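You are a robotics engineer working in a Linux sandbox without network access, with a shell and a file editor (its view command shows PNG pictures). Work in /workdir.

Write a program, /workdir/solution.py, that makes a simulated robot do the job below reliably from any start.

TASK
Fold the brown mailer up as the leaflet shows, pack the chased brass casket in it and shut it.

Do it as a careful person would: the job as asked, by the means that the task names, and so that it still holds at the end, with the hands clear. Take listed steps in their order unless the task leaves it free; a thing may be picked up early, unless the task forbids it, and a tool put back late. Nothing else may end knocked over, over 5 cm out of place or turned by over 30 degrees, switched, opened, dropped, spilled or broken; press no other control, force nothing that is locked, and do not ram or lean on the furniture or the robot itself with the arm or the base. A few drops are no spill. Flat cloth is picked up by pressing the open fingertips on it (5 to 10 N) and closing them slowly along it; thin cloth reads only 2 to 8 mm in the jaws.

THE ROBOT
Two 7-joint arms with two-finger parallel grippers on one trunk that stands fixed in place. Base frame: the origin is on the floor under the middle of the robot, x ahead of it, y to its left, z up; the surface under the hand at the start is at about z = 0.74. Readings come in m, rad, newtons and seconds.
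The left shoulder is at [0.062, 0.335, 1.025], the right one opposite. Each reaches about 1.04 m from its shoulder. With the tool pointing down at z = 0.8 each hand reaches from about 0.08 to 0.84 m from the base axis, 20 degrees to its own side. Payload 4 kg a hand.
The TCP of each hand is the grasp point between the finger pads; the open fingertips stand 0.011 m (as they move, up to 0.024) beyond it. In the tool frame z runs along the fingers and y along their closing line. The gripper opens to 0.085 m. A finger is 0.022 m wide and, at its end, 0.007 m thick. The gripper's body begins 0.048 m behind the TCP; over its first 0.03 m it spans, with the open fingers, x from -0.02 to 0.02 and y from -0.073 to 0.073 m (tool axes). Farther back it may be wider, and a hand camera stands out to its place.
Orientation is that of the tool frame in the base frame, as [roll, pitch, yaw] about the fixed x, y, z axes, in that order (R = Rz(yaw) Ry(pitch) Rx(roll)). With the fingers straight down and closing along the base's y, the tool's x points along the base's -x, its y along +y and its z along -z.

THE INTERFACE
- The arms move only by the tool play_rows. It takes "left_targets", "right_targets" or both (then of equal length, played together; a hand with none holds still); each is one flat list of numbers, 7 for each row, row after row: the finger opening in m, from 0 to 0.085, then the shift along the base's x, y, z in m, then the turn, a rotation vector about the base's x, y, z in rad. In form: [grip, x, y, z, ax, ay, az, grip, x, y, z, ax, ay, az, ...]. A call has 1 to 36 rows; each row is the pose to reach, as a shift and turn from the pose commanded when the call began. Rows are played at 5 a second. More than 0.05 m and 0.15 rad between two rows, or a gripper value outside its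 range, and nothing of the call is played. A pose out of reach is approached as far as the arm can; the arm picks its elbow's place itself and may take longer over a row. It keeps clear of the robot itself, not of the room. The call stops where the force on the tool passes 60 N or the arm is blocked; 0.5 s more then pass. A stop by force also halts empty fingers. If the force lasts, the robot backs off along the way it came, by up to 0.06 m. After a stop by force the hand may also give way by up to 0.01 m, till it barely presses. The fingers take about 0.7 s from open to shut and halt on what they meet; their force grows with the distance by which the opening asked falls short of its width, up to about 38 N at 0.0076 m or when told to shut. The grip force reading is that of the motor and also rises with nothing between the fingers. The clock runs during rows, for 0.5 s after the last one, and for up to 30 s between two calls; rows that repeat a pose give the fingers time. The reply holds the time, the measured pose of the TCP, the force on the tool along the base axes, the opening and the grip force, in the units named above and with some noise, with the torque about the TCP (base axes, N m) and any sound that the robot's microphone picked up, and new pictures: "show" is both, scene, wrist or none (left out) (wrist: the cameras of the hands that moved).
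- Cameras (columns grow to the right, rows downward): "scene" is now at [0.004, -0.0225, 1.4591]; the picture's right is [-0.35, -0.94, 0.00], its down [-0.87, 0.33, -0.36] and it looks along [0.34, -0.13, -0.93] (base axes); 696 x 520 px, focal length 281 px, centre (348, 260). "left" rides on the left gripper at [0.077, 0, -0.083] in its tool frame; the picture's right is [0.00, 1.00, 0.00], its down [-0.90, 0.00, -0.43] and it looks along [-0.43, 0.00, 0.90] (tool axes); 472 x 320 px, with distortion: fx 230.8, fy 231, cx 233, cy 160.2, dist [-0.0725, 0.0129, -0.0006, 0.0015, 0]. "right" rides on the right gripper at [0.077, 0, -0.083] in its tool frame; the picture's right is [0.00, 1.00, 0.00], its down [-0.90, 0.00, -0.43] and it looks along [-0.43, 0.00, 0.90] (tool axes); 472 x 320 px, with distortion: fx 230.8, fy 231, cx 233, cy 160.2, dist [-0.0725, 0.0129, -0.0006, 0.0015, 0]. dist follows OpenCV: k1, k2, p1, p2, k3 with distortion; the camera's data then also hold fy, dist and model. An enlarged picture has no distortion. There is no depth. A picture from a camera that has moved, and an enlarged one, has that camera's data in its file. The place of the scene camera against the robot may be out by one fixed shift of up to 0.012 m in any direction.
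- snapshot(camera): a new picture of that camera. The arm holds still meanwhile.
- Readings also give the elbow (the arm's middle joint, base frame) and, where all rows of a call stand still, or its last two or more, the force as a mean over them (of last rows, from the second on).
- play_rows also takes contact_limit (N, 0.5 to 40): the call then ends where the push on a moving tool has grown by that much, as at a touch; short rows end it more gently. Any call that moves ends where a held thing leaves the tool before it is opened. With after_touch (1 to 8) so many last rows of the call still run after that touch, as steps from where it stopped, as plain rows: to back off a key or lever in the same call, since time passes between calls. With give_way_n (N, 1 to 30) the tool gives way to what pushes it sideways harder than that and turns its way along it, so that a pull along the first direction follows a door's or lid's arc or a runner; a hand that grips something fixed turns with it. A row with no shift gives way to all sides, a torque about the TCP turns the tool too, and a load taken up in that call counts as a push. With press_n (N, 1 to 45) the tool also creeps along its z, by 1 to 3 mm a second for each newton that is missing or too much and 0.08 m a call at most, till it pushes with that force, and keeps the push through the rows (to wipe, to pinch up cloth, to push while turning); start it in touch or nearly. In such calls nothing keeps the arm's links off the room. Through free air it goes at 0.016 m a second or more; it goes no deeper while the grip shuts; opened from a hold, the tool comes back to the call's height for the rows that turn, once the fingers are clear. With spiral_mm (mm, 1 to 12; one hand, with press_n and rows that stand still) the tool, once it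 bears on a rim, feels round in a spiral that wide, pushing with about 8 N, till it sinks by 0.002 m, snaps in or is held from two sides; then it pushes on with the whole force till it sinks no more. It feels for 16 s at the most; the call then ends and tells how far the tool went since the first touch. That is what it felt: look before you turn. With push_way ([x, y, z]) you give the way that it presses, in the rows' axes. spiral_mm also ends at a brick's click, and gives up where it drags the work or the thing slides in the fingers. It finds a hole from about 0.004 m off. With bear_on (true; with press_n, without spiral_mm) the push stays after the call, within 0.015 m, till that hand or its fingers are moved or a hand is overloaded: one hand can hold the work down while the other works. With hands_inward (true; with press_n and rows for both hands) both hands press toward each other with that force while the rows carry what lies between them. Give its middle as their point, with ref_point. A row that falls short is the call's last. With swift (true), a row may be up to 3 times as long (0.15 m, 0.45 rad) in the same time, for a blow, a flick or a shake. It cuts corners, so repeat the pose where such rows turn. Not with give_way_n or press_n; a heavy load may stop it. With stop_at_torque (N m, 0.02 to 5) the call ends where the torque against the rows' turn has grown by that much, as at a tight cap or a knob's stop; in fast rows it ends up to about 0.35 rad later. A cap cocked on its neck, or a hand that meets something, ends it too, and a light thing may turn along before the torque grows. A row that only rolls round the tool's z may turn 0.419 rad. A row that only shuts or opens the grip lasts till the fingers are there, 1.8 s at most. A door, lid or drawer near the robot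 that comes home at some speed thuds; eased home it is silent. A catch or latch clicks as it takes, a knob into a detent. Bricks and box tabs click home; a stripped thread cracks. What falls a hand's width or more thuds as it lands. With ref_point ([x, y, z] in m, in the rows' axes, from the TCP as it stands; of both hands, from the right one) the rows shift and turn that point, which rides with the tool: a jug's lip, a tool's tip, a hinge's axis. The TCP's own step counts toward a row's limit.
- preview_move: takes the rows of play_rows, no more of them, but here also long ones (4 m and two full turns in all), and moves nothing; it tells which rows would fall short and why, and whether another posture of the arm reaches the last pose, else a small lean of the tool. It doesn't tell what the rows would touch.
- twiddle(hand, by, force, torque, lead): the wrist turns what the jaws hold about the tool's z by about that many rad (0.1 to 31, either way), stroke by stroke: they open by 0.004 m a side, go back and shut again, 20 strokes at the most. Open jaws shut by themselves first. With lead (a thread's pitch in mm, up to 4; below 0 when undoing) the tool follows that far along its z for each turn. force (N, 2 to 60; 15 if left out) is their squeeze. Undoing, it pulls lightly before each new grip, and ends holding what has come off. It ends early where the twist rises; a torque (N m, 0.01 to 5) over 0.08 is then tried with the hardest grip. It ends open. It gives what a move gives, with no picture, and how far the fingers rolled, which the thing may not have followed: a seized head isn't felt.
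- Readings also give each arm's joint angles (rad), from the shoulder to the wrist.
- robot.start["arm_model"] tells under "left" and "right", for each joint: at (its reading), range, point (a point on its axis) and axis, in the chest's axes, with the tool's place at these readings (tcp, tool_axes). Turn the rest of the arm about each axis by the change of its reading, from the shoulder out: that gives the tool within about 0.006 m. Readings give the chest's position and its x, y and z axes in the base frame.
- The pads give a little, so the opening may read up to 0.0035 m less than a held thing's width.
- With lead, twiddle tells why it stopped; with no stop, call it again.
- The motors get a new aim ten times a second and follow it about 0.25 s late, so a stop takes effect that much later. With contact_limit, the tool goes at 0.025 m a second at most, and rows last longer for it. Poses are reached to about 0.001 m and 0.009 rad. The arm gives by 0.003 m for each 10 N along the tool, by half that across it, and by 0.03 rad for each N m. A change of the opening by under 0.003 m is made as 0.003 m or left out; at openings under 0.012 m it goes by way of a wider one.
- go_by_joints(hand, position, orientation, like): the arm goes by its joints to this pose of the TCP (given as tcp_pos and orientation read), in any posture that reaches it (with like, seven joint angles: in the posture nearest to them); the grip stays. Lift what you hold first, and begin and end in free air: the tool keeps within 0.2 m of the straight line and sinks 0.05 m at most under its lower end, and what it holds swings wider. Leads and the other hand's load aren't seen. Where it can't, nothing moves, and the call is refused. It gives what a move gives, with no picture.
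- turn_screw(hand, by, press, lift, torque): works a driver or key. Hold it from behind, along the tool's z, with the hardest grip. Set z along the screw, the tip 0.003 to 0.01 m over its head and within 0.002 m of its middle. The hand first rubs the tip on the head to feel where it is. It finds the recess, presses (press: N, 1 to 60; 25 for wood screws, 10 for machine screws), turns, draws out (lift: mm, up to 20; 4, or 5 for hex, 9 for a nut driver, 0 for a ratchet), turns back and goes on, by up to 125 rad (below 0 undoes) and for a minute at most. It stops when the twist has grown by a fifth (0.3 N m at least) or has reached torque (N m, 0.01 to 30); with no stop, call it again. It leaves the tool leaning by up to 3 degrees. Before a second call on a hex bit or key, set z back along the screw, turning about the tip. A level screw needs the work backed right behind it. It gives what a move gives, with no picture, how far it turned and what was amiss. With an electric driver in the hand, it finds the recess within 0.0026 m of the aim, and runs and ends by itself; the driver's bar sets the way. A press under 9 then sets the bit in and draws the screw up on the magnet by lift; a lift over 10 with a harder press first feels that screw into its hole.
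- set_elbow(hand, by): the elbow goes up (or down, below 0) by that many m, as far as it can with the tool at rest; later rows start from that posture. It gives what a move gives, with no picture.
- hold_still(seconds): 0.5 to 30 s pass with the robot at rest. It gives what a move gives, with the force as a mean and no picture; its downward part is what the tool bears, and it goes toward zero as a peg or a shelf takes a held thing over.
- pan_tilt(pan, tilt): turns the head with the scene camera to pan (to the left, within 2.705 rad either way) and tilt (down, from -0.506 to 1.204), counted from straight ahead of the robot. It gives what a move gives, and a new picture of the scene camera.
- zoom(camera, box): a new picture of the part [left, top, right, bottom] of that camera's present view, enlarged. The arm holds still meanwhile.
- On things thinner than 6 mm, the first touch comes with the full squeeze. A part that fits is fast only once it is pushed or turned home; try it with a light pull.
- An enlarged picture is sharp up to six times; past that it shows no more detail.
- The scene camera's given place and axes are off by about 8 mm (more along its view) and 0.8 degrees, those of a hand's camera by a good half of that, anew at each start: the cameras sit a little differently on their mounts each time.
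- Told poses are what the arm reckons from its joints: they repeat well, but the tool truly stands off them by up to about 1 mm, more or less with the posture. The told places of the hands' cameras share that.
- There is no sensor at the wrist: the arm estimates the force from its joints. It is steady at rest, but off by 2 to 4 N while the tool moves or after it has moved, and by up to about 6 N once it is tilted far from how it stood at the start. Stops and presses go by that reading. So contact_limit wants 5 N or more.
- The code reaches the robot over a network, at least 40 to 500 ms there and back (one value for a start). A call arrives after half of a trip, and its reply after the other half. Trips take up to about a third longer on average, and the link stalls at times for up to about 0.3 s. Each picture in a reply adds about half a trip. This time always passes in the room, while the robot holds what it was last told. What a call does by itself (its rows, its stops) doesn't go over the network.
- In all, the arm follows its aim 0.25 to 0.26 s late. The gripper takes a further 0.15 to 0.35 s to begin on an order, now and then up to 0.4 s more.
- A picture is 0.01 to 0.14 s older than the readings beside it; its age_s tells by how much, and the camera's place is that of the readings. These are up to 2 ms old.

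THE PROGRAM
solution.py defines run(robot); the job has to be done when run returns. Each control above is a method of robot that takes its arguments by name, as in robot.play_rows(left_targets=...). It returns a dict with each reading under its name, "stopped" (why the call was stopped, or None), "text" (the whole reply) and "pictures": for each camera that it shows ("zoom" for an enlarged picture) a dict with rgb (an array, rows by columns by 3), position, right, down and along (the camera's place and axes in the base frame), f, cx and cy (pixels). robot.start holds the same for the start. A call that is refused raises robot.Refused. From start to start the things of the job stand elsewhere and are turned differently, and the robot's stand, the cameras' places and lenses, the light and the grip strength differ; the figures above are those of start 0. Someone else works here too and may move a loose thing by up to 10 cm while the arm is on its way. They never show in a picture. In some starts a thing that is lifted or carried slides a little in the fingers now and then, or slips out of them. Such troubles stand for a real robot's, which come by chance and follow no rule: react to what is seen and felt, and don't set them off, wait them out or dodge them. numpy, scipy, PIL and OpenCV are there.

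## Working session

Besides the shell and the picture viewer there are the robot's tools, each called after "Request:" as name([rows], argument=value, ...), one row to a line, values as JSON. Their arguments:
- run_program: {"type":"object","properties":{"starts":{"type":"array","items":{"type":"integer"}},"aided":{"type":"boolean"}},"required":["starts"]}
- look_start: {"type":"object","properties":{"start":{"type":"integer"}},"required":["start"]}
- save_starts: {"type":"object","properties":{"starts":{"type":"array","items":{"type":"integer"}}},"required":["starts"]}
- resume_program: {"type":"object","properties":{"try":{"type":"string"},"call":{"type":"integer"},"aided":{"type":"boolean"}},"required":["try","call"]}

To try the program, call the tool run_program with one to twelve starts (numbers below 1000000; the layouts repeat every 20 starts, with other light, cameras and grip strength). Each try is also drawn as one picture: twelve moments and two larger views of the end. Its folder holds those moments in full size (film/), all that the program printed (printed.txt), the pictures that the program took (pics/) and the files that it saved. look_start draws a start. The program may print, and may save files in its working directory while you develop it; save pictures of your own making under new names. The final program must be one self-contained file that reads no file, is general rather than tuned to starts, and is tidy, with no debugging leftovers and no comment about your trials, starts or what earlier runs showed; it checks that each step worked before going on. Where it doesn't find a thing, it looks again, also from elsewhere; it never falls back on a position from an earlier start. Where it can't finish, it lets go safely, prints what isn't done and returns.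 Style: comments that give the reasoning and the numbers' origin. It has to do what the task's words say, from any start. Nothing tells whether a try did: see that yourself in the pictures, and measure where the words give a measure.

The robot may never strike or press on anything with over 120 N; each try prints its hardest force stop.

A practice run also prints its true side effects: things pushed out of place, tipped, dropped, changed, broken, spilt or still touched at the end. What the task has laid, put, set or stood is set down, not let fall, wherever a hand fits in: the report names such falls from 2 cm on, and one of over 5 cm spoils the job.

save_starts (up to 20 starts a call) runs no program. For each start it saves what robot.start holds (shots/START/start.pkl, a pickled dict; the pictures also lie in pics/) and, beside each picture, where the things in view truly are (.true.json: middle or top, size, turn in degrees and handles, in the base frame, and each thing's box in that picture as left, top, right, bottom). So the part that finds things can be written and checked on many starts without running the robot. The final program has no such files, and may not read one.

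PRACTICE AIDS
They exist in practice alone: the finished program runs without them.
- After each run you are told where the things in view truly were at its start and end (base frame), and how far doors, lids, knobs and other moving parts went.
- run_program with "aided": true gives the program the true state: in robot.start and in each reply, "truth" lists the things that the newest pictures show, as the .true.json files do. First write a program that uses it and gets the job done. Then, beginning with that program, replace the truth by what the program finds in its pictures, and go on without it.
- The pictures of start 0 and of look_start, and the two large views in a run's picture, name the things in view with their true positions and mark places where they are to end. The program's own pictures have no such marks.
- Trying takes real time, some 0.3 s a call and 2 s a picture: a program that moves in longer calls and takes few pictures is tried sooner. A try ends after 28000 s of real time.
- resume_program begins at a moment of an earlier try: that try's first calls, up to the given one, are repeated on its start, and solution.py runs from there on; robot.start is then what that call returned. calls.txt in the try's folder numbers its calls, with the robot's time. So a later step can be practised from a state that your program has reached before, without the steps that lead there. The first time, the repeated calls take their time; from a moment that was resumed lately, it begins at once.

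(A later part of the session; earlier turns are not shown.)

```bash
cd /workdir && cat dev/lib.py dev/lib2.py dev/st.py
```

```text
import numpy as np, json, pickle
from scipy.spatial.transform import Rotation as Rot
np.set_printoptions(precision=4, suppress=True, linewidth=200)
D = np.radians
def rv(v): return Rot.from_rotvec(v).as_matrix()
def rx(d): return rv([D(d),0,0])
def ry(d): return rv([0,D(d),0])
def rz(d): return rv([0,0,D(d)])
def rlog(R): return Rot.from_matrix(R).as_rotvec()
def unit(v): v=np.asarray(v,float); return v/np.linalg.norm(v)
def frame(z, x):
    z=unit(z); x=np.asarray(x,float); x=unit(x-z*(x@z)); return np.column_stack([x,np.cross(z,x),z])
class Bot:
    def __init__(s, robot):
        s.r=robot; s.last=robot.start; s.cmd={}; s.truth={}; s.n=0
        for h in ('left','right'):
            s.cmd[h]=[*s.meas(h), min(0.085,s.last[h+'_opening'])]
        s.take(robot.start)
    def take(s,r):
        for t in (r.get('truth') or []): s.truth[t['name'].replace('brown mailer ','')]=t
        s.newest=[t['name'].replace('brown mailer ','') for t in (r.get('truth') or [])]
        if 'left_tcp_pos' in r: s.last=r
        return r
    def meas(s,h):
        return np.array(s.last[h+'_tcp_pos']), Rot.from_euler('xyz',s.last[h+'_orientation']).as_matrix()
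    def call(s,name,**k):
        s.n+=1
        return s.take(getattr(s.r,name)(**k))
    def play(s, paths, **kw):
        """paths: hand -> list of (p,R,grip) absolute"""
        n=max(len(v) for v in paths.values())
        paths={h:v+[v[-1]]*(n-len(v)) for h,v in paths.items()}
        for i in range(0,n,36):
            a={}
            for h,v in paths.items():
                p0,R0,_=s.cmd[h]; rows=[]
                for p,R,g in v[i:i+36]:
                    rows+= [float(g),*map(float,p-p0),*map(float,rlog(R@R0.T))]
                a[h+'_targets']=rows
            r=s.call('play_rows',**a,**kw)
            for h,v in paths.items():
                s.cmd[h]=list(v[min(i+36,n)-1])
            if 'out of reach' in r['text']:
                log('   SHORT',s.n,extra(r)); raise RuntimeError('short')
            for h in paths:
                e=np.linalg.norm(s.meas(h)[0]-s.cmd[h][0]); ea=np.linalg.norm(rlog(s.meas(h)[1]@s.cmd[h][1].T))
                if not r['stopped'] and (e>0.011 or ea>0.05): log('   OFF',s.n,h,round(e,4),round(ea,3),extra(r))
            if r['stopped']:
                for h in paths:
                    s.cmd[h][:2]=s.meas(h)
            elif 'press_n' in kw:
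                w=unit(kw['push_way'])
                for h in paths:
                    s.cmd[h][0]=s.cmd[h][0]+w*((s.meas(h)[0]-s.cmd[h][0])@w+kw['press_n']*0.0003)
            if r['stopped']:
                if 'contact_limit' not in kw: log('   STOP',s.n,r['stopped'][:90])
                break
        return r
    def line(s,a,b,step=0.04,turn=0.14):
        n=max(1,int(np.ceil(max(np.linalg.norm(b[0]-a[0])/step,np.linalg.norm(rlog(b[1]@a[1].T))/turn))))
        w=rlog(b[1]@a[1].T)
        return [(a[0]+(b[0]-a[0])*t, rv(w*t)@a[1], a[2]+(b[2]-a[2])*t) for t in np.arange(1,n+1)/n]
    def path(s,h,pts,step=0.04,turn=0.14):
        out=[]; a=s.cmd[h]
        for b in pts:
            out+=s.line(a,b,step,turn); a=b
        return out
    def go(s,step=0.04,turn=0.14,kw={},**hands):
        return s.play({h:s.path(h,v,step,turn) for h,v in hands.items()},**kw)
    def angles(s):
        return ' '.join(f"{short(n)}={s.truth[n]['now']:.0f}" for n in sorted(s.newest) if abs(s.truth[n].get('now',0))>=1)
def short(n): return ''.join(w[0] for w in n.split()).upper()
def log(*a):
    with open('log.txt','a') as f: print(*a,file=f)
def rd(b,h):
    r=b.last; return f"{h[0]} p{np.array(r[h+'_tcp_pos'])} F{np.array(r[h+'_force'])} o{r[h+'_opening']}"
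def look(b,tag,centre=None,half=0.25,cam='scene'):
    if not hasattr(b,'sc'): b.sc=(b.r.start.get('pictures') or {}).get('scene') or b.call('snapshot',camera='scene')['pictures']['scene']
    c=b.sc
    d=np.array(centre if centre is not None else b.truth['brown mailer']['centre'])+[0,0,0.03]-c['position']; z=d@c['along']
    x=c['cx']+c['f']*(d@c['right'])/z; y=c['cy']+c['f']*(d@c['down'])/z; w=c['f']*half/z
    r=b.call('zoom',camera='scene',box=[int(x-w),int(y-w*.75),int(x+w),int(y+w*.75)])
    m=b.truth.get('brown mailer',{})
    log(b.n,tag,b.angles(),m.get('centre'),m.get('yaw'),m.get('tilt'))
    return r

def extra(r):
    return ' | '.join(l[:160] for l in r['text'].split('\n') if not l.startswith(('time_s','left_','right_','chest','head pan','left joints allow','right joints allow')))
TIP=0.0244
class Box:
    def __init__(s,c,yaw): s.c=np.array([c[0],c[1],0.74]); s.B=rz(yaw)
    def W(s,u,v,w): return s.c+s.B@np.array([u,v,w])/1000
    def P(s,u,v,w,R,g=0.0,tip=None):
        if tip is None: tip=tiplen(g)
        R=s.B@R; return (s.W(u,v,w)-R@[0,0,tip],R,g)
    def uvw(s,pose): return s.B.T@(pose[0]+pose[1]@[0,0,tiplen(pose[2])]-s.c)*1000
def tiplen(g): return float(np.interp(g,[0,0.02,0.035,0.05,0.07,0.085],[0.0244,0.0244,0.0232,0.0213,0.0168,0.0113]))
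V=frame([0,0,-1],[0,-1,0])
def boxof(b):
    m=b.truth['brown mailer']; return Box(m['centre'],m['yaw'])
CAM=np.array([0.077,0,-0.083])
def campose(pos,target,g=0.085,up=(0,0,1)):
    """tool pose with the camera at pos looking at target, camera side up"""
    a=unit(np.array(target)-pos); Rc=frame(a,up); R=Rc@ry(25.5)
    return (np.array(pos)-R@CAM,R,g)
def zoomat(b,h,pt,half):
    p,R=b.meas(h); Rc=R@ry(-25.5); d=Rc.T@(np.array(pt)-p-R@CAM)
    x=233+231*d[1]/d[2]; y=160-231*d[0]/d[2]; w=231*half/d[2]
    return b.call('zoom',camera=h,box=[int(max(0,x-w)),int(max(0,y-w*.68)),int(min(472,x+w)),int(min(320,y+w*.68))])
def boxof(b):
    m=b.truth['brown mailer']
    ref={'back wall':(0,82.6),'front wall':(0,-82.6),'lid':(0,163.4),'tuck flap':(0,240.6),'right inner wall':(185,0),'left inner wall':(-185,0),'right wall top':(153.8,0),'left wall top':(-153.8,0),'right outer wall':(122,0),'left outer wall':(-122,0),
       'right back ear':(113.4,81.1),'left back ear':(-113.4,81.1),'right front ear':(113.4,-81.1),'left front ear':(-113.4,-81.1),'right lid wing':(102.8,164),'left lid wing':(-102.8,164)}
    piv={'back wall':(0,54),'front wall':(0,-54),'right outer wall':(93.1,0),'left outer wall':(-93.1,0)}
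    flat=all(abs(t.get('now',0))<2 for t in b.truth.values())
    A=[(0,0)]; Q=[m['centre'][:2]]
    for n,t in b.truth.items():
        if n not in b.newest and not flat: continue
        if flat and n in ref: A.append(ref[n]); Q.append(t['centre'][:2])
        if n in piv: A.append(piv[n]); Q.append(t['pivot'][:2])
    if len(A)<4: return Box(m['centre'],m['yaw'])
    A=np.array(A)@[1,1j]/1000; Q=np.array(Q)@[1,1j]
    k=np.sum((Q-Q.mean())*np.conj(A-A.mean())); k/=abs(k); c=Q.mean()-k*A.mean()
    return Box([c.real,c.imag],np.degrees(np.angle(k)))
def F(X,u,v,w,R,g,side):
    """pose with the inner tip edge of the finger on tool side*y at (u,v,w)"""
    R=X.B@R; return (X.W(u,v,w)-R@[0,side*g/2,tiplen(g)],R,g)
def fuvw(X,pose,side): return X.B.T@(pose[0]+pose[1]@[0,side*pose[2]/2,tiplen(pose[2])]-X.c)*1000
def hold(b,X,h,u,v,R,N=15,g=0.0):
    b.go(**{h:[X.P(u,v,50,R,g),X.P(u,v,12,R,g)]})
    b.go(**{h:[X.P(u,v,-3,R,g)]},step=0.003,kw=dict(contact_limit=6))
    r=b.play({h:[tuple(b.cmd[h])]*4},press_n=N,bear_on=True,push_way=[0,0,-1]); log('hold',rd(b,h))
def yawof(X): return np.degrees(np.arctan2(X.B[1,0],X.B[0,0]))
def sync(b,*hs):
    for h in hs: b.cmd[h][:2]=b.meas(h)
def lift(b,*hs,dz=0.02):
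    b.go(**{h:[(b.cmd[h][0]+[0,0,dz],*b.cmd[h][1:])] for h in hs},step=0.01); sync(b,*hs)
DOWN=frame([0,0,-1],[-1,0,0])
def slide(b,X,X2):
    def at(Y,s,w): return (Y.W(s*122,0,w)+[0,0,TIP],DOWN,0.0)
    b.go(left=[at(X,-1,80),at(X,-1,10)],right=[at(X,1,80),at(X,1,10)])
    b.go(left=[at(X,-1,2.5)],right=[at(X,1,2.5)],step=0.004)
    n=int(max(np.linalg.norm(X2.c-X.c)/0.008,abs(yawof(X2)-yawof(X))/3,1))+1
    Ys=[Box(X.c+(X2.c-X.c)*t,yawof(X)+(yawof(X2)-yawof(X))*t) for t in np.r_[0,0,0,np.linspace(0,1,n+1),1]]
    r=b.play({'left':[at(Y,-1,2.5) for Y in Ys],'right':[at(Y,1,2.5) for Y in Ys]},press_n=7,push_way=[0,0,-1])
    log('slide',rd(b,'left'),rd(b,'right'))
    lift(b,'left','right')
def scoop(b,X,h,e,n,R,side,g=0.05,d=3.5,N=4):
    e=np.array([*e,0.]); n=np.array([*n,0.])
    at=lambda o,w: F(X,*(e+n*o+[0,0,w]),R,g,side)
    b.go(**{h:[at(6,40),at(6,6)]})
    b.go(**{h:[at(6,-4)]},step=0.002,kw=dict(contact_limit=5))
    w0=fuvw(X,b.cmd[h],side)[2]
    b.go(**{h:[at(-d,w0)]},step=0.002,kw=dict(press_n=N,push_way=[0,0,-1]))
    log(f'   scoop w0={w0:.1f} q={fuvw(X,b.cmd[h],side).round(1)} f={(X.B.T@b.last[h+"_force"]).round(1)}')
def fb(b,X,h): return (X.B.T@b.last[h+'_force']).round(1)
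def jn(b): return f"JL{np.round(b.last['left_joint angles'],2)} eL{np.round(b.last['left_elbow'],2)} JR{np.round(b.last['right_joint angles'],2)} eR{np.round(b.last['right_elbow'],2)}"
def boxof(b):
    m=b.truth['brown mailer']
    piv={'back wall':(0,54),'front wall':(0,-54),'right outer wall':(93.1,0),'left outer wall':(-93.1,0)}
    A=[(0,0)]; Q=[m['centre'][:2]]
    flat={'right':0,'left':0}
    for n in b.newest:
        t=b.truth[n]
        if n in piv: A.append(piv[n]); Q.append(t['pivot'][:2])
        for sd,s in (('right',1),('left',-1)):
            o=b.truth.get(sd+' outer wall',{})
            if abs(o.get('now',9))<2:
                if n==sd+' wall top': A.append((s*150.2,0)); Q.append(t['pivot'][:2])
                if n==sd+' inner wall': A.append((s*157,0)); Q.append(t['pivot'][:2])
    if len(A)<3: return Box(m['centre'],m['yaw'])
    A=np.array(A)@[1,1j]/1000; Q=np.array(Q)@[1,1j]
    k=np.sum((Q-Q.mean())*np.conj(A-A.mean())); k/=abs(k); c=Q.mean()-k*A.mean()
    return Box([c.real,c.imag],np.degrees(np.angle(k)))
def park(b,X,*hs,w=160):
    b.go(**{h:[(b.cmd[h][0]*[1,1,0]+[0,0,max(b.cmd[h][0][2],0.74+w/1000)],*b.cmd[h][1:]),X.P({'left':-200,'right':220}[h],-20,w,V)] for h in hs})
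cs=lambda a: np.array([np.cos(D(a)),np.sin(D(a))])
U=frame([0,0,-1],[-1,0,0])  # y=+v, camera to -u
def st(b,X,tag,h):
    m=b.truth['brown mailer']; Y=boxof(b); d=X.B.T@(Y.c-X.c)*1000
    log(b.n,tag,h[0],'err',(X.B.T@(b.meas(h)[0]-b.cmd[h][0])*1000).round(1),'o',b.last[h+'_opening'],'F',fb(b,X,h),'|',b.angles(),'| box',d[:2].round(0),round(yawof(Y)-yawof(X),1),m['tilt'],extra(b.last).replace('stops so far','ssf'))
class Flap:
    """a plane across a hinge: r outward from the hinge, w up; the pushing finger is on side*y of R0"""
    def __init__(s,X,H,n,R0,g=0.05):
        s.X=X; s.H=np.array([*H,0.]); s.n=np.array([*n,0.]); s.R0=R0; s.g=g; s.side=np.sign(R0[:,1]@s.n)
    def at(s,r,w,t,g=None):
        R=rv(np.cross([0,0,1],s.n)*D(t))@s.R0
        return F(s.X,*(s.H+s.n*r+[0,0,w]),R,s.g if g is None else g,s.side)
def ratchet(b,h,f,L,amax=40,d=4):
    X=f.X
    b.go(**{h:[f.at(L+7,40,7),f.at(L+7,6,7)]})
    b.go(**{h:[f.at(L+7,-4,7)]},step=0.002,kw=dict(contact_limit=5))
    w0=fuvw(X,b.cmd[h],f.side)[2]
    b.go(**{h:[f.at(L-d,w0,7)]},step=0.002,kw=dict(press_n=4,push_way=[0,0,-1])); st(b,X,f'in w0={w0:.1f}',h)
    b.play({h:[f.at(L*np.cos(D(a))-d,w0+L*np.sin(D(a)),7) for a in np.linspace(0,amax,int(amax/3)+1)[1:]]}); st(b,X,'arc',h)
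    b.go(**{h:[f.at(L+6,w0+L*np.sin(D(amax))-8,15),f.at(L+6,w0+2,20)]},step=0.008); st(b,X,'free',h)
    return w0
def under(b,h,f,L,w0,a0=14,a1=70,t=20,s=10):
    pts=[]
    for a in np.linspace(a0,a1,15):
        E=L*cs(a)-s*np.array([np.sin(D(t)),np.cos(D(t))]); pts.append(f.at(E[0]-1,max(E[1],2)+w0,t))
    b.go(**{h:pts},step=0.005); st(b,f.X,'under',h)
def chain(lens,rel,back=0.,start=(0,1.4)):
    """end of a chain of panels (r,w), `back` short of its edge, and the last panel's angle"""
    a=np.cumsum(rel); q=np.array(start,float)
    for l,t in zip(lens,a): q=q+l*cs(t)
    return q-back*cs(a[-1]), a[-1]
def nrm(a): return cs(a-90)   # the side of a panel that lay on the table
def fric(b,h,f,lens,rel,d=4,n=16):
    X=f.X; L=sum(lens)
    b.go(**{h:[f.at(L+7,40,7),f.at(L+7,6,7)]})
    b.go(**{h:[f.at(L+7,-4,7)]},step=0.002,kw=dict(contact_limit=5))
    w0=fuvw(X,b.cmd[h],f.side)[2]
    b.go(**{h:[f.at(L-d,w0,7)]},step=0.002,kw=dict(press_n=4,push_way=[0,0,-1])); st(b,X,f'in w0={w0:.1f}',h)
    for ts in np.split(np.linspace(0,1,2*n+1)[1:]**1.3,2):
        b.play({h:[f.at(*(chain(lens,np.array(rel)*t,start=(-d,w0))[0]),7) for t in ts]}); st(b,X,'arc',h)
    return w0
def tipat(X,H,n,q,R,g=0.0): return X.P(H[0]+n[0]*q[0],H[1]+n[1]*q[0],q[1],R,g)
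def sc(t): return np.array([np.sin(D(t)),np.cos(D(t))])
def pad(f,E,s,t): return f.at(*(E-s*sc(t)),t)
UL=frame([0,0,-1],[1,0,0])
HAND={1:'right',-1:'left'}
def tip(pose): return pose[0]+pose[1]@[0,0,tiplen(pose[2])]
def reach(b,h,pose,n=2,cap=0.016):
    for k in range(n):
        e=tip(pose)-tip((*b.meas(h),pose[2]))
        if np.linalg.norm(e)<0.0012: break
        off=b.cmd[h][0]-pose[0]+1.25*e
        off*=min(1,cap/np.linalg.norm(off))
        b.go(**{h:[(pose[0]+off,*pose[1:])]},step=0.004)
def unhold(b,h,dz=0.03):
    b.go(**{h:[(b.cmd[h][0]+[0,0,dz],*b.cmd[h][1:])]},step=0.01); sync(b,h)
def edge_up(b,h,f,lens,rel,n=10):
    L=sum(lens); w0=fric(b,h,f,lens,rel,n=n); top=chain(lens,rel)[0][1]
    b.go(**{h:[f.at(L+7,top-5,10),f.at(L+7,10,12),f.at(L+7,w0+1.5,12)]},step=0.012); st(b,f.X,'free',h)
    b.go(**{h:[f.at(L-7,w0+1.5,12)]},step=0.003); st(b,f.X,'touch',h)
def overfold(b,X,h,H,n,R0,a0,a1=158,t=25,r=48):
    def wall(a):
        q=np.array([0,1.4])+r*cs(a)+(1.4+7*abs(np.sin(D(a+t))))*nrm(a)
        return tipat(X,H,n,q,rv(np.cross([0,0,1],[*n,0])*D(t))@R0)
    b.go(**{h:[wall(a) for a in np.linspace(a0,a1,16)]},step=0.008); st(b,X,'over',h)
    reach(b,h,wall(a1),3,0.022); st(b,X,'reach',h)
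    b.call('hold_still',seconds=8); st(b,X,'held',h)
    b.go(**{h:[wall(a) for a in np.linspace(a1,65,8)[1:]]},step=0.012); st(b,X,'free',h)
def break_front(b,X):
    Rh=rx(25)@V
    hold(b,X,'left',0,-62,Rh,N=35)
    f=Flap(X,(0,54),(0,1),U); h='right'; lens=(57,104.5,50)
    b.go(right=[f.at(218,100,7)])
    edge_up(b,h,f,lens,(11,20,8))
    def pose(be,BW,L,TF,t,s,d):
        q,a=chain((108,*lens),(be,BW,L,TF),start=(-108,1.4))
        return f.at(*(q-s*cs(max(a,90-t))+1.4*nrm(a)-[d,0]),t)
    key=np.array([(0,0,5,0,12,14,4),(0,12,20,9,25,14,3),(10,12,20,5,25,22,0),(25,12,20,3,22,27,0),(44,12,20,3,15,27,0)],float)
    for k0,k1 in zip(key,key[1:]):
        b.go(right=[pose(*(k0+(k1-k0)*t)) for t in np.linspace(0,1,9)[1:]],step=0.015); st(b,X,f'tip {k1[0]}',h)
    b.call('hold_still',seconds=1); look(b,'tipped',half=0.3); log(jn(b))
    b.go(right=[pose(30,8,15,3,15,25,0),pose(18,4,10,0,10,15,0),pose(15,3,10,0,5,0,-20)],step=0.02); st(b,X,'free',h)
    b.go(left=[X.P(0,-62,25,Rh)],step=0.003); sync(b,'left'); st(b,X,'down',h)
def back_wall(b,X):
    hold(b,X,'left',0,-20,rx(25)@V,N=35)
    f=Flap(X,(0,54),(0,1),U); h='right'; lens=(57,104.5,50)
    b.go(right=[f.at(220,110,7),f.at(220,8,15),f.at(216,3,25)],step=0.025)
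    b.go(right=[f.at(180,3,25)],step=0.004,kw=dict(contact_limit=5)); st(b,X,f'touch {fuvw(X,b.cmd[h],1).round(1)}',h)
    r0=fuvw(X,b.cmd[h],1)[1]-54
    pts=[]
    for L in np.linspace(13,55,28):
        q,a=chain(lens,(np.interp(L,[13,20,35,55],[0,12,30,62]),L,np.interp(L,[13,20,55],[0,9,10])))
        t=25; s=np.interp(L,[15,35],[25,27]); d=np.interp(L,[15,35],[4,0])
        pts.append(f.at(*(q-s*cs(max(a,90-t))+1.4*nrm(a)-[d,0]),t))
    b.go(right=pts+pts[-1:]*5,step=0.015); st(b,X,'push2',h)
    at=lambda v,w,t: X.P(0,v,w,rx(-t)@U,0)
    b.go(right=[f.at(*(190*cs(80)),20),f.at(*(232*cs(68)),10),at(245,190,5),at(250,45,15)],step=0.025)
    b.go(right=[at(180,35,25),at(130,35,25)],step=0.015)
    overfold(b,X,h,(0,54),(0,1),U,55,143)
    b.go(right=[at(170,45,25),at(200,150,10),X.P(230,150,200,U),X.P(250,0,200,V)]); unhold(b,'left'); st(b,X,'done',h)
def shove(b,X,d):
    h='left'
    R=rx(15)@V
    b.go(left=[X.P(0,0,40,R,0),X.P(0,10,30,R,0.08),X.P(0,30,8,R,0.08)])
    b.go(left=[X.P(0,42+d,8,R,0.08)],step=0.008); b.go(left=[X.P(0,10+d,20,R,0.08),X.P(0,d-10,100,V,0.05)]); st(b,X,'shoved',h)
def front_wall(b,X):
    h='left'; at=lambda r,w,t: X.P(-45,-54-r,w,rx(t)@UL,0)
    b.go(left=[X.P(-100,-110,120,V,0.0),at(75,100,10)])
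    Rh=ry(30)@V
    b.go(right=[X.P(120,0,120,Rh),X.P(-10,18,70,Rh)])
    hold(b,X,'right',-10,18,Rh,N=35); log(jn(b))
    b.go(left=[at(72,9,20)],step=0.02); st(b,X,'round',h)
    overfold(b,X,h,(-45,-54),(0,-1),UL,20,148); log(jn(b))
    b.go(left=[at(50,60,15),at(50,120,10),X.P(-160,-100,150,V)]); unhold(b,'right')
def ang(b,n): return b.truth[n].get('now',0)
SD={1:'right',-1:'left'}; END={1:'back',-1:'front'}
def touch(P,n,R,depth=18):
    """tip centre of the shut fingers that touch, with their last `depth` mm, the plane through P with normal n"""
    pts=np.array([(x,y*(7+6*z/30),-z) for x in (-11,11) for y in (-1,1) for z in (0,depth)])@R.T
    return P+n*(1.4-(pts@n).min())
def ear(b,X,s,e,a1=144,r=34,hgt=28):
    """s: side, e: +1 back, -1 front"""
    h=HAND[s]; B0=ang(b,END[e]+' wall')
    def at(a,back=0,up=0):
        B=np.interp(a,[a0,60,110,150],[B0,B0*.3+57,76,70]); R=rx(8)@ry(s*16)@V
        d=np.array([0,e*np.cos(D(B)),np.sin(D(B))]); m=np.array([0,-e*np.sin(D(B)),np.cos(D(B))]); uu=np.array([s,0,0.]); r=np.interp(a,[0,95,145],[44,27,36])
        P=np.array([s*90,e*54,1.4])+hgt*d+r*(np.cos(D(a))*uu+np.sin(D(a))*m); n=np.sin(D(a))*uu-np.cos(D(a))*m
        return X.P(*(touch(P,n,R)+back*n+[0,0,up]),R)
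    a0=ang(b,f'{SD[s]} {END[e]} ear'); p=X.uvw(at(a0,6))
    R=X.B.T@at(a0)[1]; b.go(**{h:[X.P(s*172,e*40,80,R),X.P(s*165,p[1],p[2],R),at(a0,5)]}); st(b,X,'at ear',h); log(jn(b))
    b.go(**{h:[at(a) for a in np.linspace(a0,90,14)]},step=0.012); st(b,X,'90',h)
    b.go(**{h:[at(a) for a in np.linspace(90,a1,8)]},step=0.012); st(b,X,'ear',h)
    b.call('hold_still',seconds=3); st(b,X,'held',h)
    b.go(**{h:[at(a) for a in np.linspace(a1,65,7)[1:]]+[X.P(s*170,e*20,70,ry(16*s)@V)]},step=0.015); st(b,X,'free',h)
def ears(b,X,s):
    o=HAND[-s]; Rh=ry(-12*s)@V
    b.go(**{HAND[s]:[X.P(s*170,-20,130,ry(10*s)@V)]})
    b.go(**{o:[X.P(-s*120,-10,120,Rh),X.P(-s*25,0,90,Rh)]})
    hold(b,X,o,-s*25,0,Rh,N=38)
    ear(b,X,s,1); ear(b,boxof(b),s,-1)
    b.go(**{HAND[s]:[X.P(s*170,-20,130,ry(10*s)@V)]})
    if s<0: unhold(b,o); b.go(**{o:[X.P(-s*25,0,100,Rh),X.P(-s*200,-20,130,Rh)]})
```

```bash
cd /workdir && cat dev/s2.py dev/s3.py dev/s4.py dev/s5.py; cat dev/e9.py; cat dev/b.sh dev/show.sh dev/sh2.sh
```

```text
def upright(b,X,s,e,B1=93,keep=False):
    h=HAND[s]; B0=ang(b,END[e]+' wall'); a=ang(b,f'{SD[s]} {END[e]} ear')
    def at(B,g,a,up=0):
        d=np.array([0,e*np.cos(D(B)),np.sin(D(B))]); m=np.array([0,-e*np.sin(D(B)),np.cos(D(B))])
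        P=np.array([s*(90+30*np.cos(D(a))),e*54,1.4])+(36+up)*d+30*m
        return X.P(*P,rx(e*(B-80))@V,g)
    b.go(**{h:[at(B0,.025,a,50),at(B0,.025,a)]},step=0.02)
    b.go(**{h:[at(B0,0,a)]*3}); st(b,X,'pinch',h)
    b.go(**{h:[at(B,0,np.interp(B,[B0,B1],[a,88])) for B in np.linspace(B0,B1,8)]+[at(B1,0,88)]*5}); st(b,X,'up',h)
    if keep: return lambda: b.go(**{h:[at(B1,0.02,88)]*3+[at(B1,0.02,88,45)]},step=0.02)
    b.go(**{h:[at(B1,0.02,88)]*3+[at(B1,0.02,88,45)]},step=0.02); st(b,X,'let go',h)
SL=(57,7,56.4)
def side_lift(b,X,s):
    h=HAND[s]; f=Flap(X,(93*s,0),(s,0),V); rel=(8,24,24)
    b.go(**{h:[f.at(127,100,7)]})
    w0=fric(b,h,f,SL,rel,n=8); top=chain(SL,rel)[0]
    b.call('hold_still',seconds=1.5); st(b,X,'held',h)
    b.go(**{h:[f.at(128,top[1]-5,10),f.at(128,10,12),f.at(128,w0+2,12)]},step=0.012); st(b,X,'free',h)
    def pose(root,phi,t,sd,g=0.05):
        q,a=chain(SL,(root,(phi-root)/2,(phi-root)/2))
        return f.at(*(q-sd*cs(max(a,90-t))+1.4*nrm(a)),t,g)
    b.go(**{h:[pose(3,20,14,20)]},step=0.004); st(b,X,'under',h)
    b.go(**{h:[pose(np.interp(p,[20,75],[3,10]),p,15,22) for p in np.linspace(20,75,14)]},step=0.01); st(b,X,'raised',h)
    def grip(root,phi,g=0.0):
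        q,a=chain(SL,(root,(phi-root)/2,(phi-root)/2),back=22)
        return X.P(s*(93+q[0]),0,q[1],ry(s*(90-phi))@V,g)
    b.go(**{h:[grip(10,75,0.012),grip(10,75)]+[grip(10,75)]*3},step=0.006); st(b,X,'pinched',h)
    for r0,r1 in ((10,50),(50,93)):
        b.go(**{h:[grip(r,np.interp(r,[10,93],[75,108])) for r in np.linspace(r0,r1,10)]},step=0.01); st(b,X,'root',h)
    b.call('hold_still',seconds=3); st(b,X,'held',h)
    b.go(**{h:[grip(r,np.interp(r,[10,93],[75,108])) for r in np.linspace(93,62,6)]},step=0.01)
    p=grip(62,96,0.03); b.go(**{h:[p]*3+[(p[0]+[0,0,0.04],*p[1:])]}); st(b,X,'let go',h)
def die(X,s,root,phi,t,r=36,back=0,extra=0,shut=False):
    J1=np.array([0,1.4])+57*cs(root); J2=J1+7*cs(root+(phi-root)*0.52)
    y=cs(-t); n=nrm(phi)
    I=J2+r*cs(phi)+(1.4+back+max(0,n@y)*6)*n
    m=nrm(root); g=max(y@(J1-I)+1.4,(1.4-m@(I-[0,1.4]))/(m@y) if phi>165 else 0)+extra
    g=0 if shut else max(g,0)
    q=I+y*g/2
    return X.P(s*(93+q[0]),0,q[1],ry(s*t)@V,g/1000)
def sideang(b,s):
    root=ang(b,SD[s]+' outer wall'); return root,root+ang(b,SD[s]+' wall top')+ang(b,SD[s]+' inner wall')
def keys(K,n=5): return [[k0+(k1-k0)*t for t in np.linspace(0,1,n+1)[1:]] for k0,k1 in zip(np.array(K,float),np.array(K[1:],float))]
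def preroll(b,X,s):
    h=HAND[s]; root,phi=49,75
    def at(root,phi,r,back=0):
        R=ry(s*15)@V; J2=np.array([0,1.4])+57*cs(root)+7*cs((root+phi)/2); q=J2+r*cs(phi); n=nrm(phi); n=np.array([s*n[0],0,n[1]])
        return X.P(*(touch(np.array([s*(93+q[0]),0,q[1]]),n,R,depth=12)+back*n),R)
    p=at(root,phi,40,8); b.go(**{h:[(p[0]+[0,0,0.05],*p[1:]),p]}); st(b,X,'behind',h)
    for ks in keys([(root,phi,40),(88,115,38),(91,160,40),(91,200,44),(90,228,48)],7):
        b.go(**{h:[at(*k) for k in ks]},step=0.012); st(b,X,f'pre {ks[-1]}',h)
    b.call('hold_still',seconds=3); st(b,X,'held',h)
    b.go(**{h:[at(88,195,42),at(75,165,42),at(60,135,42),at(55,120,42,10)]},step=0.012); st(b,X,'free',h)
def roll(b,X,s):
    h=HAND[s]; root,phi=50,128
    b.go(**{h:[die(X,s,root,phi,25,46,back=10,extra=15)]}); st(b,X,'behind',h)
    for ks in keys([(root,phi,25,46,10,15),(65,165,28,48,0,5),(80,185,28,48,0,0),(88,200,25,48,0,0),(89,220,18,50,0,0),(89,240,10,50,0,0),(89,252,4,50,0,0)]):
        b.go(**{h:[die(X,s,*k) for k in ks]},step=0.01); st(b,X,f'die {ks[-1][:2]} g={b.cmd[h][2]:.4f}',h)
    for k in range(3):
        p=X.P(s*86,0,10,V,0); b.go(**{h:[p]*2+[X.P(s*89,0,10,V,0)]*4}); st(b,X,'pinch',h)
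        o=b.last[h+'_opening']
        if o<0.012: break
        b.go(**{h:[X.P(s*(94.4-o*500),0,3,V,0)]},step=0.002); st(b,X,'down',h)
        b.go(**{h:[X.P(s*(90.4-o*500),0,10,V,o+0.008)]*3}); st(b,X,'open',h)
    b.go(**{h:[X.P(s*89.5,0,12,V,0.03)]*4+[X.P(s*89.5,0,100,V,0.03)]}); st(b,X,'let go',h)
def seat(b,X,s,v,N=25):
    h=HAND[s]
    b.go(**{h:[X.P(s*89.5,v,95,V),X.P(s*89.5,v,68,V)]})
    b.go(**{h:[X.P(s*89.5,v,54,V)]},step=0.002,kw=dict(contact_limit=6)); st(b,X,f'touch {X.uvw((*b.meas(h),0)).round(1)}',h)
    b.play({h:[tuple(b.cmd[h])]*8},press_n=N,push_way=[0,0,-1]); st(b,X,f'press {X.uvw((*b.meas(h),0)).round(1)}',h)
    unhold(b,h,0.02); st(b,X,'off',h)
def casket(b,X):
    c=b.truth['chased brass casket']; h='left'; yaw=c['yaw']
    goal=X.B@UL; d=(yaw-yawof(X)+90)%180-90; R=rz(d)@goal; p=np.array([*c['centre'][:2],0.74])
    def at(p,w,R,g): return (p+[0,0,w/1000+tiplen(0.052)],R,g)
    b.go(left=[at(p,120,R,0.08)]); log(jn(b),c)
    b.go(left=[at(p,14,R,0.08)],step=0.02)
    b.go(left=[at(p,14,R,0.04)]*5); log('grip',b.last['left_opening'],b.last['left_grasp_force'])
    b.go(left=[at(p,90,R,0.04)],step=0.02); b.call('hold_still',seconds=1); log('lifted',rd(b,h))
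    q=X.W(0,0,0)
    b.go(left=[at(q,90,goal,0.04),at(q,25,goal,0.04)],step=0.02); st(b,X,'over',h)
    b.go(left=[at(q,12,goal,0.04)],step=0.003,kw=dict(contact_limit=5)); st(b,X,'down',h)
    p,R,_=b.cmd[h]; b.go(left=[(p,R,0.064)]*4+[(p+[0,0,0.07],R,0.064)],step=0.02); st(b,X,'out',h)
LH=np.array([0,54.7,58.4])
def lidax(th): return np.array([0,-np.cos(D(th)),np.sin(D(th))]),np.array([0,-np.sin(D(th)),-np.cos(D(th))])
def lidang(b): return 180-ang(b,'back wall')-ang(b,'lid')
def wing(b,X,s):
    h=HAND[s]; th0=lidang(b); uu=np.array([s,0,0.]); be=D(25)
    def grip(A,g,out=0):
        d,n=lidax(th0); e=np.cos(D(A))*uu+np.sin(D(A))*n; z=-(np.cos(be)*d+np.sin(be)*e)
        return X.P(*(LH+82*uu+60*d+30*e-out*z),frame(z,-e),g)
    b.go(**{h:[X.P(s*150,0,190,V),X.P(s*160,60,190,rz(-s*80)@V),grip(0,0.03,60),grip(0,0.03)]}); st(b,X,'at wing',h); log(jn(b))
    b.go(**{h:[grip(0,0)]*4}); st(b,X,'pinch',h)
    for a0,a1 in ((0,60),(60,122)):
        b.go(**{h:[grip(A,0) for A in np.linspace(a0,a1,10)[1:]]}); st(b,X,'twist',h)
    log(jn(b)); b.call('hold_still',seconds=4)
    b.go(**{h:[grip(A,0) for A in np.linspace(122,72,8)[1:]]+[grip(72,0.025)]*3+[grip(72,0.025,60)]}); st(b,X,'let go',h)
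    R=rx(8)@ry(s*16)@V
    def push(A,th,r=34,back=0):
        d,n=lidax(th); e=np.cos(D(A))*uu+np.sin(D(A))*n; m=np.sin(D(A))*uu-np.cos(D(A))*n
        return X.P(*(touch(LH+82*uu+55*d+r*e,m,R)+back*m),R)
    b.go(**{h:[X.P(s*160,30,190,rz(-s*80)@V),X.P(s*150,30,170,R),push(70,th0,back=25),push(70,th0,back=3)]}); st(b,X,'beside',h); log('CALL',b.n)
    for ks in keys([(70,th0),(100,th0+2),(125,th0+13),(150,th0+27),(172,th0+38)],5):
        b.go(**{h:[push(*k) for k in ks]},step=0.012); st(b,X,f'push {ks[-1]}',h)
    b.call('hold_still',seconds=5); st(b,X,'held',h); log(jn(b))
    b.go(**{h:[push(150,th0+24),push(125,th0+12),push(100,th0+5),push(85,th0+5,back=15),X.P(s*150,20,170,R)]},step=0.015); st(b,X,'free',h)
def tuck(b,X):
    h='right'; th0=lidang(b)
    def grip(th,T,g,out=0):
        d,n=lidax(th); e=lidax(th-T)[0]
        return X.P(*(LH+[35,0,0]+104.5*d+(22+out)*e),frame(-e,[1,0,0]),g)
    b.go(right=[X.P(150,20,250,V),X.P(120,60,250,rz(-90)@V),X.P(80,80,250,rz(-180)@V),X.P(35,100,250,rz(-270)@V,0.05)]); st(b,X,'over',h); log(jn(b))
    b.go(right=[grip(th0,10,0.05,45),grip(th0,10,0.05)]+[grip(th0,10,0)]*5); st(b,X,'pinch',h); log(jn(b))
    for ks in keys([(th0,10),(125,50),(135,100)],8):
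        b.go(right=[grip(*k,0) for k in ks]); st(b,X,f'twist {ks[-1]}',h); log(jn(b))
    b.call('hold_still',seconds=4)
    b.go(right=[grip(*k,0) for k in keys([(135,100),(120,58)],6)[0]]+[grip(120,58,0.03)]*3+[grip(120,58,0.03,50)]); st(b,X,'let go',h)
    b.go(right=[X.P(80,50,260,rz(-270)@V),X.P(120,40,250,rz(-180)@V),X.P(160,20,230,rz(-90)@V),X.P(200,0,180,V)])
def close(b,X):
    h='right'; th0=lidang(b); T0=56
    def at(th,T,r,t,back=0):
        R=rx(t)@V; e,n=lidax(th-T)
        return X.P(*(touch(LH+104.5*lidax(th)[0]+r*e,-n,R,depth=8)-back*n),R)
    p=at(th0,T0,42,0,12)
    b.go(right=[X.P(200,0,240,V),X.P(60,110,240,V),(p[0]+[0,0,0.04],*p[1:]),p]); st(b,X,'behind',h); log(jn(b))
    for ks in keys([(th0,T0,42,0,12),(th0-3,T0+3,42,0,0),(108,68,42,0,0),(95,76,40,0,0),(70,78,38,5,0),(45,80,36,12,0)],5):
        b.go(right=[at(*k) for k in ks],step=0.015); st(b,X,f'close {ks[-1]}',h)
    R=rz(180)@V
    b.go(left=[X.P(-200,40,120,rz(90)@V),X.P(-170,110,110,R,0.05),X.P(-20,110,90,R,0.05),X.P(0,85,26,R,0.05)]); log(jn(b))
    b.go(left=[X.P(0,66,26,R,0.05)],step=0.004); st(b,X,'backstop','left'); log('CALL',b.n)
    for i,ks in enumerate(keys([(45,80,36,12,0),(24,82,34,15,0),(33,92,33,15,0),(33,102,32,15,0),(33,110,32,15,0),(27,110,32,15,0),(21,106,32,15,0)],4)):
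        b.go(right=[at(*k) for k in ks],step=0.008); st(b,X,f'close {ks[-1]}',h)
        if i==0: b.call('hold_still',seconds=5); st(b,X,'held',h)
    look(b,'entered',half=0.15); log('CALL',b.n)
def press(b,X):
    h='right'; R=rz(180)@V
    b.go(left=[X.P(0,90,30,R,0.05),X.P(-20,110,120,R,0.05),X.P(-200,60,150,rz(90)@V)],right=[X.P(0,-85,70,rx(15)@V),X.P(0,-85,125,rx(10)@V)],step=0.025); st(b,X,'off',h)
    b.go(right=[X.P(0,-30,125,V)]+[X.P(0,54.7-85*np.cos(D(a))+5,58.4+85*np.sin(D(a))+2,V) for a in (26,20,14,8,4)],step=0.01); st(b,X,'down',h)
    b.play({h:[tuple(b.cmd[h])]*25},press_n=20,push_way=[0,0,-1]); st(b,X,f'press {X.uvw((*b.meas(h),0)).round(1)}',h)
    unhold(b,h,0.04); st(b,X,'up',h)
    b.go(right=[X.P(0,-30,120,V),X.P(220,-20,150,V)]); look(b,'shut',half=0.15)
    b.call('hold_still',seconds=25); look(b,'later',half=0.15)
def run(robot):
    b=Bot(robot); X=boxof(b)
    X2=Box([0.345,-0.13],-90)
    for k in range(4):
        if np.linalg.norm(X.c-X2.c)<0.006 and abs(yawof(X)+90)<2: break
        slide(b,X,Box(X.c+1.4*(X2.c-X.c),yawof(X)+1.4*(-90-yawof(X))) if k else X2)
        park(b,X2,'left','right')
        look(b,'slid'); X=boxof(b)
    hold(b,X,'left',-55,-25,ry(-25)@V,N=20)
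    U=frame([0,0,-1],[-1,0,0])  # y=+v
    R=rx(-7)@U; g=0.05; u=25
    b.go(right=[F(X,u,272,100,R,g,1)]); log(jn(b))
    scoop(b,X,'right',(u,265.5),(0,1),R,1,d=3)
    b.play({'right':[F(X,u,*(np.array([215.5,0.5])+47.5*cs(a)),R,g,1) for a in np.linspace(0,75,26)[1:]]})
    look(b,'tuck up',half=0.3)
    b.go(right=[F(X,u,218,42,U,g,1),F(X,u,218,24,U,g,1),X.P(u,215.5,24,U,g)],step=0.008)
    b.go(right=[X.P(u,215.5,22,U,g-0.01*k) for k in range(6)]+[X.P(u,215.5,22,U,0)]*2)
    log(rd(b,'right')); look(b,'pinched',half=0.3)
    def chain(a,l,t):  # absolute angles of wall, lid, tuck
        q=np.array([54,1.4])+57*cs(a)+104.5*cs(l)+20.6*cs(t)
        return X.P(u,*q,rx(t-90)@U,0)
    def run_chain(a,c,n):
        b.go(right=[chain(*(np.array(a)+(np.array(c)-a)*t)) for t in np.linspace(0,1,n+1)[1:]])
        log(c,fb(b,X,'right'),fb(b,X,'left'),jn(b)); look(b,'chain',half=0.3); return c
    s=(0,0,90)
    for c in ((40,60,90),(80,100,100),(110,130,120)): s=run_chain(s,c,10)
    b.call('hold_still',seconds=3)
    for c in ((45,45,80),(55,40,80),(90,55,80),(130,85,90),(157,105,100)): s=run_chain(s,c,10)
#!/bin/bash
cd /workdir; cat "$@" > solution.py; python3 -c "import ast;ast.parse(open('solution.py').read())"
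#!/bin/bash
# show.sh glob cols scale [first last]
cd /workdir; d=$(ls -d runs/* | sort -V | tail -1); echo $d; cat $d/log.txt; [ -n "$1" ] && python3 dev/tools.py last "$@"; date
#!/bin/bash
# compact log: drops the finished walls
/workdir/dev/show.sh "$@" | grep -v OFF | sed -E 's/ (FW|LBE|LFE|LIW|LOW|LWT|RBE|RFE|RIW|ROW|RWT)=(8[5-9]|9[0-4])//g' | cut -c1-230
```

```bash
cd /workdir && cat dev/kin.py src/z_collect.py dev/vt.py dev/v1.py; cat dev/r.py; ls runs | tail -30
```

```text
class Arm:
    def __init__(s,start,h):
        m=start['arm_model'][h]; s.q0=np.array(m['at']); s.lim=np.array(m['range']); s.pt=np.array(m['point']); s.ax=np.array([unit(a) for a in m['axis']])
        s.tcp=np.array(m['tcp']); s.R0=Rot.from_matrix(np.array(m['tool_axes']).T).as_matrix(); s.o=np.array(start['chest position']); s.C=np.array(start['chest axes']).T
    def fk(s,q):
        R=s.C.copy(); t=s.o.copy(); P=[]; A=[]
        for p,a,d in zip(s.pt,s.ax,q-s.q0):
            P.append(R@p+t); A.append(R@a); Q=rv(a*d); t=t+R@(p-Q@p); R=R@Q
        return R@s.tcp+t,R@s.R0,np.array(P),np.array(A)
    def jac(s,q):
        p,R,P,A=s.fk(q); return p,R,P,np.vstack([np.cross(A,p-P).T,A.T])
    def follow(s,q,p1,R1,n=30):
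        q=np.array(q,float)
        for k in range(n):
            p,R,P,J=s.jac(q); e=np.r_[p1-p,rlog(R1@R.T)]
            q=q+J.T@np.linalg.solve(J@J.T+1e-4*np.eye(6),e/max(1,n-5-k))
        return q
    def solve(s,p1,R1,q,side,out=0.0):
        """joint angles for a tool pose with the elbow as high as it goes, `out` m outside of that"""
        from scipy.optimize import least_squares
        def res(x):
            p,R,P,A=s.fk(x); w=unit(P[5]-P[1]); lat=unit(np.cross([0,0,1],w))*side
            return np.r_[(p-p1)*100,rlog(R@R1.T)*30,((P[3]-P[1])@lat-out)*3,(x-q)*0.02]
        r=least_squares(res,np.clip(q,s.lim[:,0]+.11,s.lim[:,1]-.11),bounds=(s.lim[:,0]+.1,s.lim[:,1]-.1))
        return r.x,np.linalg.norm(r.fun[:6])
def jump(b,h,pose,out=0.0):
    A=b.arm[h]; q0=np.array(b.last[h+'_joint angles']); side=1 if h=='left' else -1
    q,e=A.solve(pose[0],pose[1],q0,side,out)
    r=b.call('go_by_joints',hand=h,position=pose[0].tolist(),orientation=Rot.from_matrix(pose[1]).as_euler('xyz').tolist(),like=q.tolist())
    b.cmd[h][:2]=pose[:2]
    log('jump',h,round(e,3),q.round(2),np.round(b.last[h+'_joint angles'],2),np.round(b.last[h+'_elbow'],2),(b.meas(h)[0]-pose[0]).round(4),extra(r))
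import pickle
def run(robot):
    A=Arms(robot); out={'start':{k:v for k,v in robot.start.items() if k!='pictures'}}; T={}
    def note(r):
        for t in r.get('truth') or []: T[t['name']]=t
    note(robot.start)
    W=Frame(0,0,-90)
    A.go({'left':[W.tip((-220,330,235),down(),85)],'right':[W.tip((400,330,235),down(),85)]})
    r=A.call('pan_tilt',pan=-0.2,tilt=1.1); note(r); cam={'scene':r['pictures']['scene']}
    out['wide']=r['pictures']['scene']
    for h in ('left','right'): cam[h]=robot.start['pictures'][h]
    def zoom(name,pts):
        c=cam[name]
        if name=='scene': o=np.array(c['position'])*1000; R=np.array([c['right'],c['down'],c['along']]).T
        else:
            p=A.measured(name); o=p.tcp+p.R@[77,0,-83]; R=p.R@np.array([[0,1,0],[-.902,0,-.431],[-.431,0,.902]]).T
        d=(pts-o)@R; q=d[:,:2]/d[:,2:]*c['f']+[c['cx'],c['cy']]; H,Wd=c['rgb'].shape[:2]
        lo=np.clip(q.min(0),0,[Wd,H]); hi=np.clip(q.max(0),0,[Wd,H])
        r=A.call('zoom',camera=name,box=[int(x) for x in (*lo,*hi)]); note(r)
        return dict(name=name,pic=r['pictures']['zoom'],reply={k:v for k,v in A.reply.items() if k not in('pictures','truth')})
    out['over']=zoom('scene',W.world([(u,v,0) for u in(-420,520) for v in(130,850)]))
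    m=T['brown mailer']; X=Frame(m['centre'][0]*1000,m['centre'][1]*1000,m['yaw'])
    pts=X.world([(u,v,0) for u,v in((-240,-70),(240,-70),(-240,70),(240,70),(-150,-130),(150,-130),(-100,290),(100,290))])
    out['cal']=[zoom('scene',pts)]
    c=X.world((0,50,0)); C=Frame(c[0],c[1],-90)
    for s in(1,-1):
        h=HAND[s]
        for roll,at in((0,(0,-50,270)),(90,(-50,0,270)),(170,(0,30,270))):
            A.move(h,[C.tip((s*at[0],at[1],at[2]),down(-s*roll),85)]); out['cal'].append(zoom(h,pts))
        A.move(h,[C.tip((s*150,-20,270),down(-s*85),85),W.tip((400 if s>0 else -220,330,235),down(),85)])
    X0=Frame(*X.place[:2],-90)
    A.go({'left':[X0.tip((-290,-60,190),down(right=-15),85)],'right':[X0.tip((260,-60,190),down(right=15),85)]})
    out['park']=[zoom(n,pts) for n in('scene','left','right')]
    k=np.array(T['chased brass casket']['centre'])*1000; K=Frame(k[0],k[1],-90); pts=K.world([(u,v,15) for u in(-110,110) for v in(-90,90)])
    out['casket']=[zoom('scene',pts)]
    A.move('left',[K.tip((0,0,130),down(),85)]); out['casket'].append(zoom('left',pts))
    out['truth']=T
    pickle.dump(out,open('data.pkl','wb'))
import pickle,sys,time,glob
from PIL import Image
for f in ('a_base','b_vision'): exec(open(f'/workdir/src/{f}.py').read())
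np.set_printoptions(precision=2,suppress=True,linewidth=200)
class FakeArms(Arms):
    def __init__(s,reply): s.reply=reply
def mkview(v): return View(v['name'],v['pic'],arm_spheres(FakeArms(v['reply']),v['name']))
S=Shape()
def draw(view,state,z=2):
    im=np.uint8(np.clip(np.exp(view.log)-8,0,255)); im=cv2.resize(im,None,fx=z,fy=z,interpolation=cv2.INTER_CUBIC)
    ch,_,p,a=S.edges(state,view)
    for q,c in zip(view.project(p),S.crease[ch]): cv2.circle(im,tuple(np.int32((q*z+(z-1)/2)*16)),16,(0,255,255) if c else (0,255,0),-1,cv2.LINE_AA,4)
    return im
def tile(ims,cols,out='/workdir/pics/m.png'):
    W=max(i.shape[1] for i in ims); H=max(i.shape[0] for i in ims); M=np.zeros((H*((len(ims)+cols-1)//cols),W*cols,3),np.uint8)
    for k,i in enumerate(ims): M[k//cols*H:k//cols*H+i.shape[0],k%cols*W:k%cols*W+i.shape[1]]=i
    Image.fromarray(M).save(out)
def truepose(T):
    m=T['brown mailer']; A=[(0,0)]; Q=[m['centre'][:2]]
    ref={'back wall':(0,82.6),'front wall':(0,-82.6),'lid':(0,163.4),'tuck flap':(0,240.6),'right inner wall':(185,0),'left inner wall':(-185,0),'right wall top':(153.8,0),'left wall top':(-153.8,0),'right outer wall':(122,0),'left outer wall':(-122,0),
       'right back ear':(113.4,81.1),'left back ear':(-113.4,81.1),'right front ear':(113.4,-81.1),'left front ear':(-113.4,-81.1),'right lid wing':(102.8,164),'left lid wing':(-102.8,164)}
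    for n,r in ref.items():
        if 'brown mailer '+n in T: A.append(r); Q.append(T['brown mailer '+n]['centre'][:2])
    A=np.array(A)@[1,1j]; Q=np.array(Q)@[1,1j]*1000
    k=np.sum((Q-Q.mean())*np.conj(A-A.mean())); k/=abs(k); c=Q.mean()-k*A.mean()
    return np.array([c.real,c.imag,np.degrees(np.angle(k))])
exec(open('/workdir/dev/vt.py').read())
print(len(S.owner),S.crease.sum())
N=len(S.names)+2
for n in (0,2,8,5):
    d=pickle.load(open(f'/workdir/runs/043_start{n}/data.pkl','rb')); tp=truepose(d['truth'])
    t=time.time(); ov=mkview(d['over']); s=np.zeros(N); s[:3]=(450,-50,-90)
    s=search_place(S,s,ov,260,180,15); t1=time.time()-t; s0=s[:3]-tp
    s=search_place(S,s,ov,15,5,5); sl=np.r_[20,20,5,np.zeros(N-3)]
    s=refine(S,s,[ov],sl); print(n,'coarse',s0,s[:3]-tp,round(t1,1))
    V=[mkview(v) for v in d['cal']]
    for sel in ([0,1,2,3,4,5,6],[0,1,2,4,5],[0,1,3],[0,4,6],[0,1,2]):
        E={c:np.zeros(6) for c in {V[i].camera for i in sel}}; t=time.time()
        x=refine(S,s,[V[i] for i in sel],sl,E,(16,12,8,6,4,2.5,1.5,1.2,1.2)); print('  ',sel,x[:3]-tp,np.mean(plainness(S,x,[V[i] for i in sel],0.8)[1]).round(2),round(time.time()-t,1))
        if len(sel)==7:
            print('    ',{k:v for k,v in E.items()}); P=[mkview(v) for v in d['park']]
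            for v in P: v.correct(E[v.camera])
            print('     park',[refine(S,x,[v],sl)[:3]-tp for v in P])
            x7=x; E7=dict(E)
v=V[0]; v.correct(E7['scene']); X=Frame(*x7[:3])
us=np.arange(-225,225,.25); vs=np.arange(275,-120,-.25); G=np.dstack([*np.meshgrid(us,vs),np.full((len(vs),len(us)),2.8)])
im=np.uint8(np.clip(np.exp(sample(v.log,v.project(X.world(G))))*1.3-8,0,255))
for p in S.points: cv2.circle(im,(int((p[0]+225)*4),int((275-p[1])*4)),1,(0,255,0),-1)
tile([im],1)
def run(robot):
    b=Bot(robot); look(b,'begin',centre=[0.44,-0.13,0.74]); X=boxof(b)
    press(b,X)
019_start0
020_start0
021_start0
022_start0
023_start0
024_start0
025_start0
026_start0
027_start0
028_start0
029_start0
030_start0
031_start0
032_start0
033_start0
034_start0
035_start0
036_start0
037_start0
038_start0
039_start0
040_start0
041_start0
042_start0
043_start0
043_start12
043_start17
043_start2
043_start5
043_start8
```

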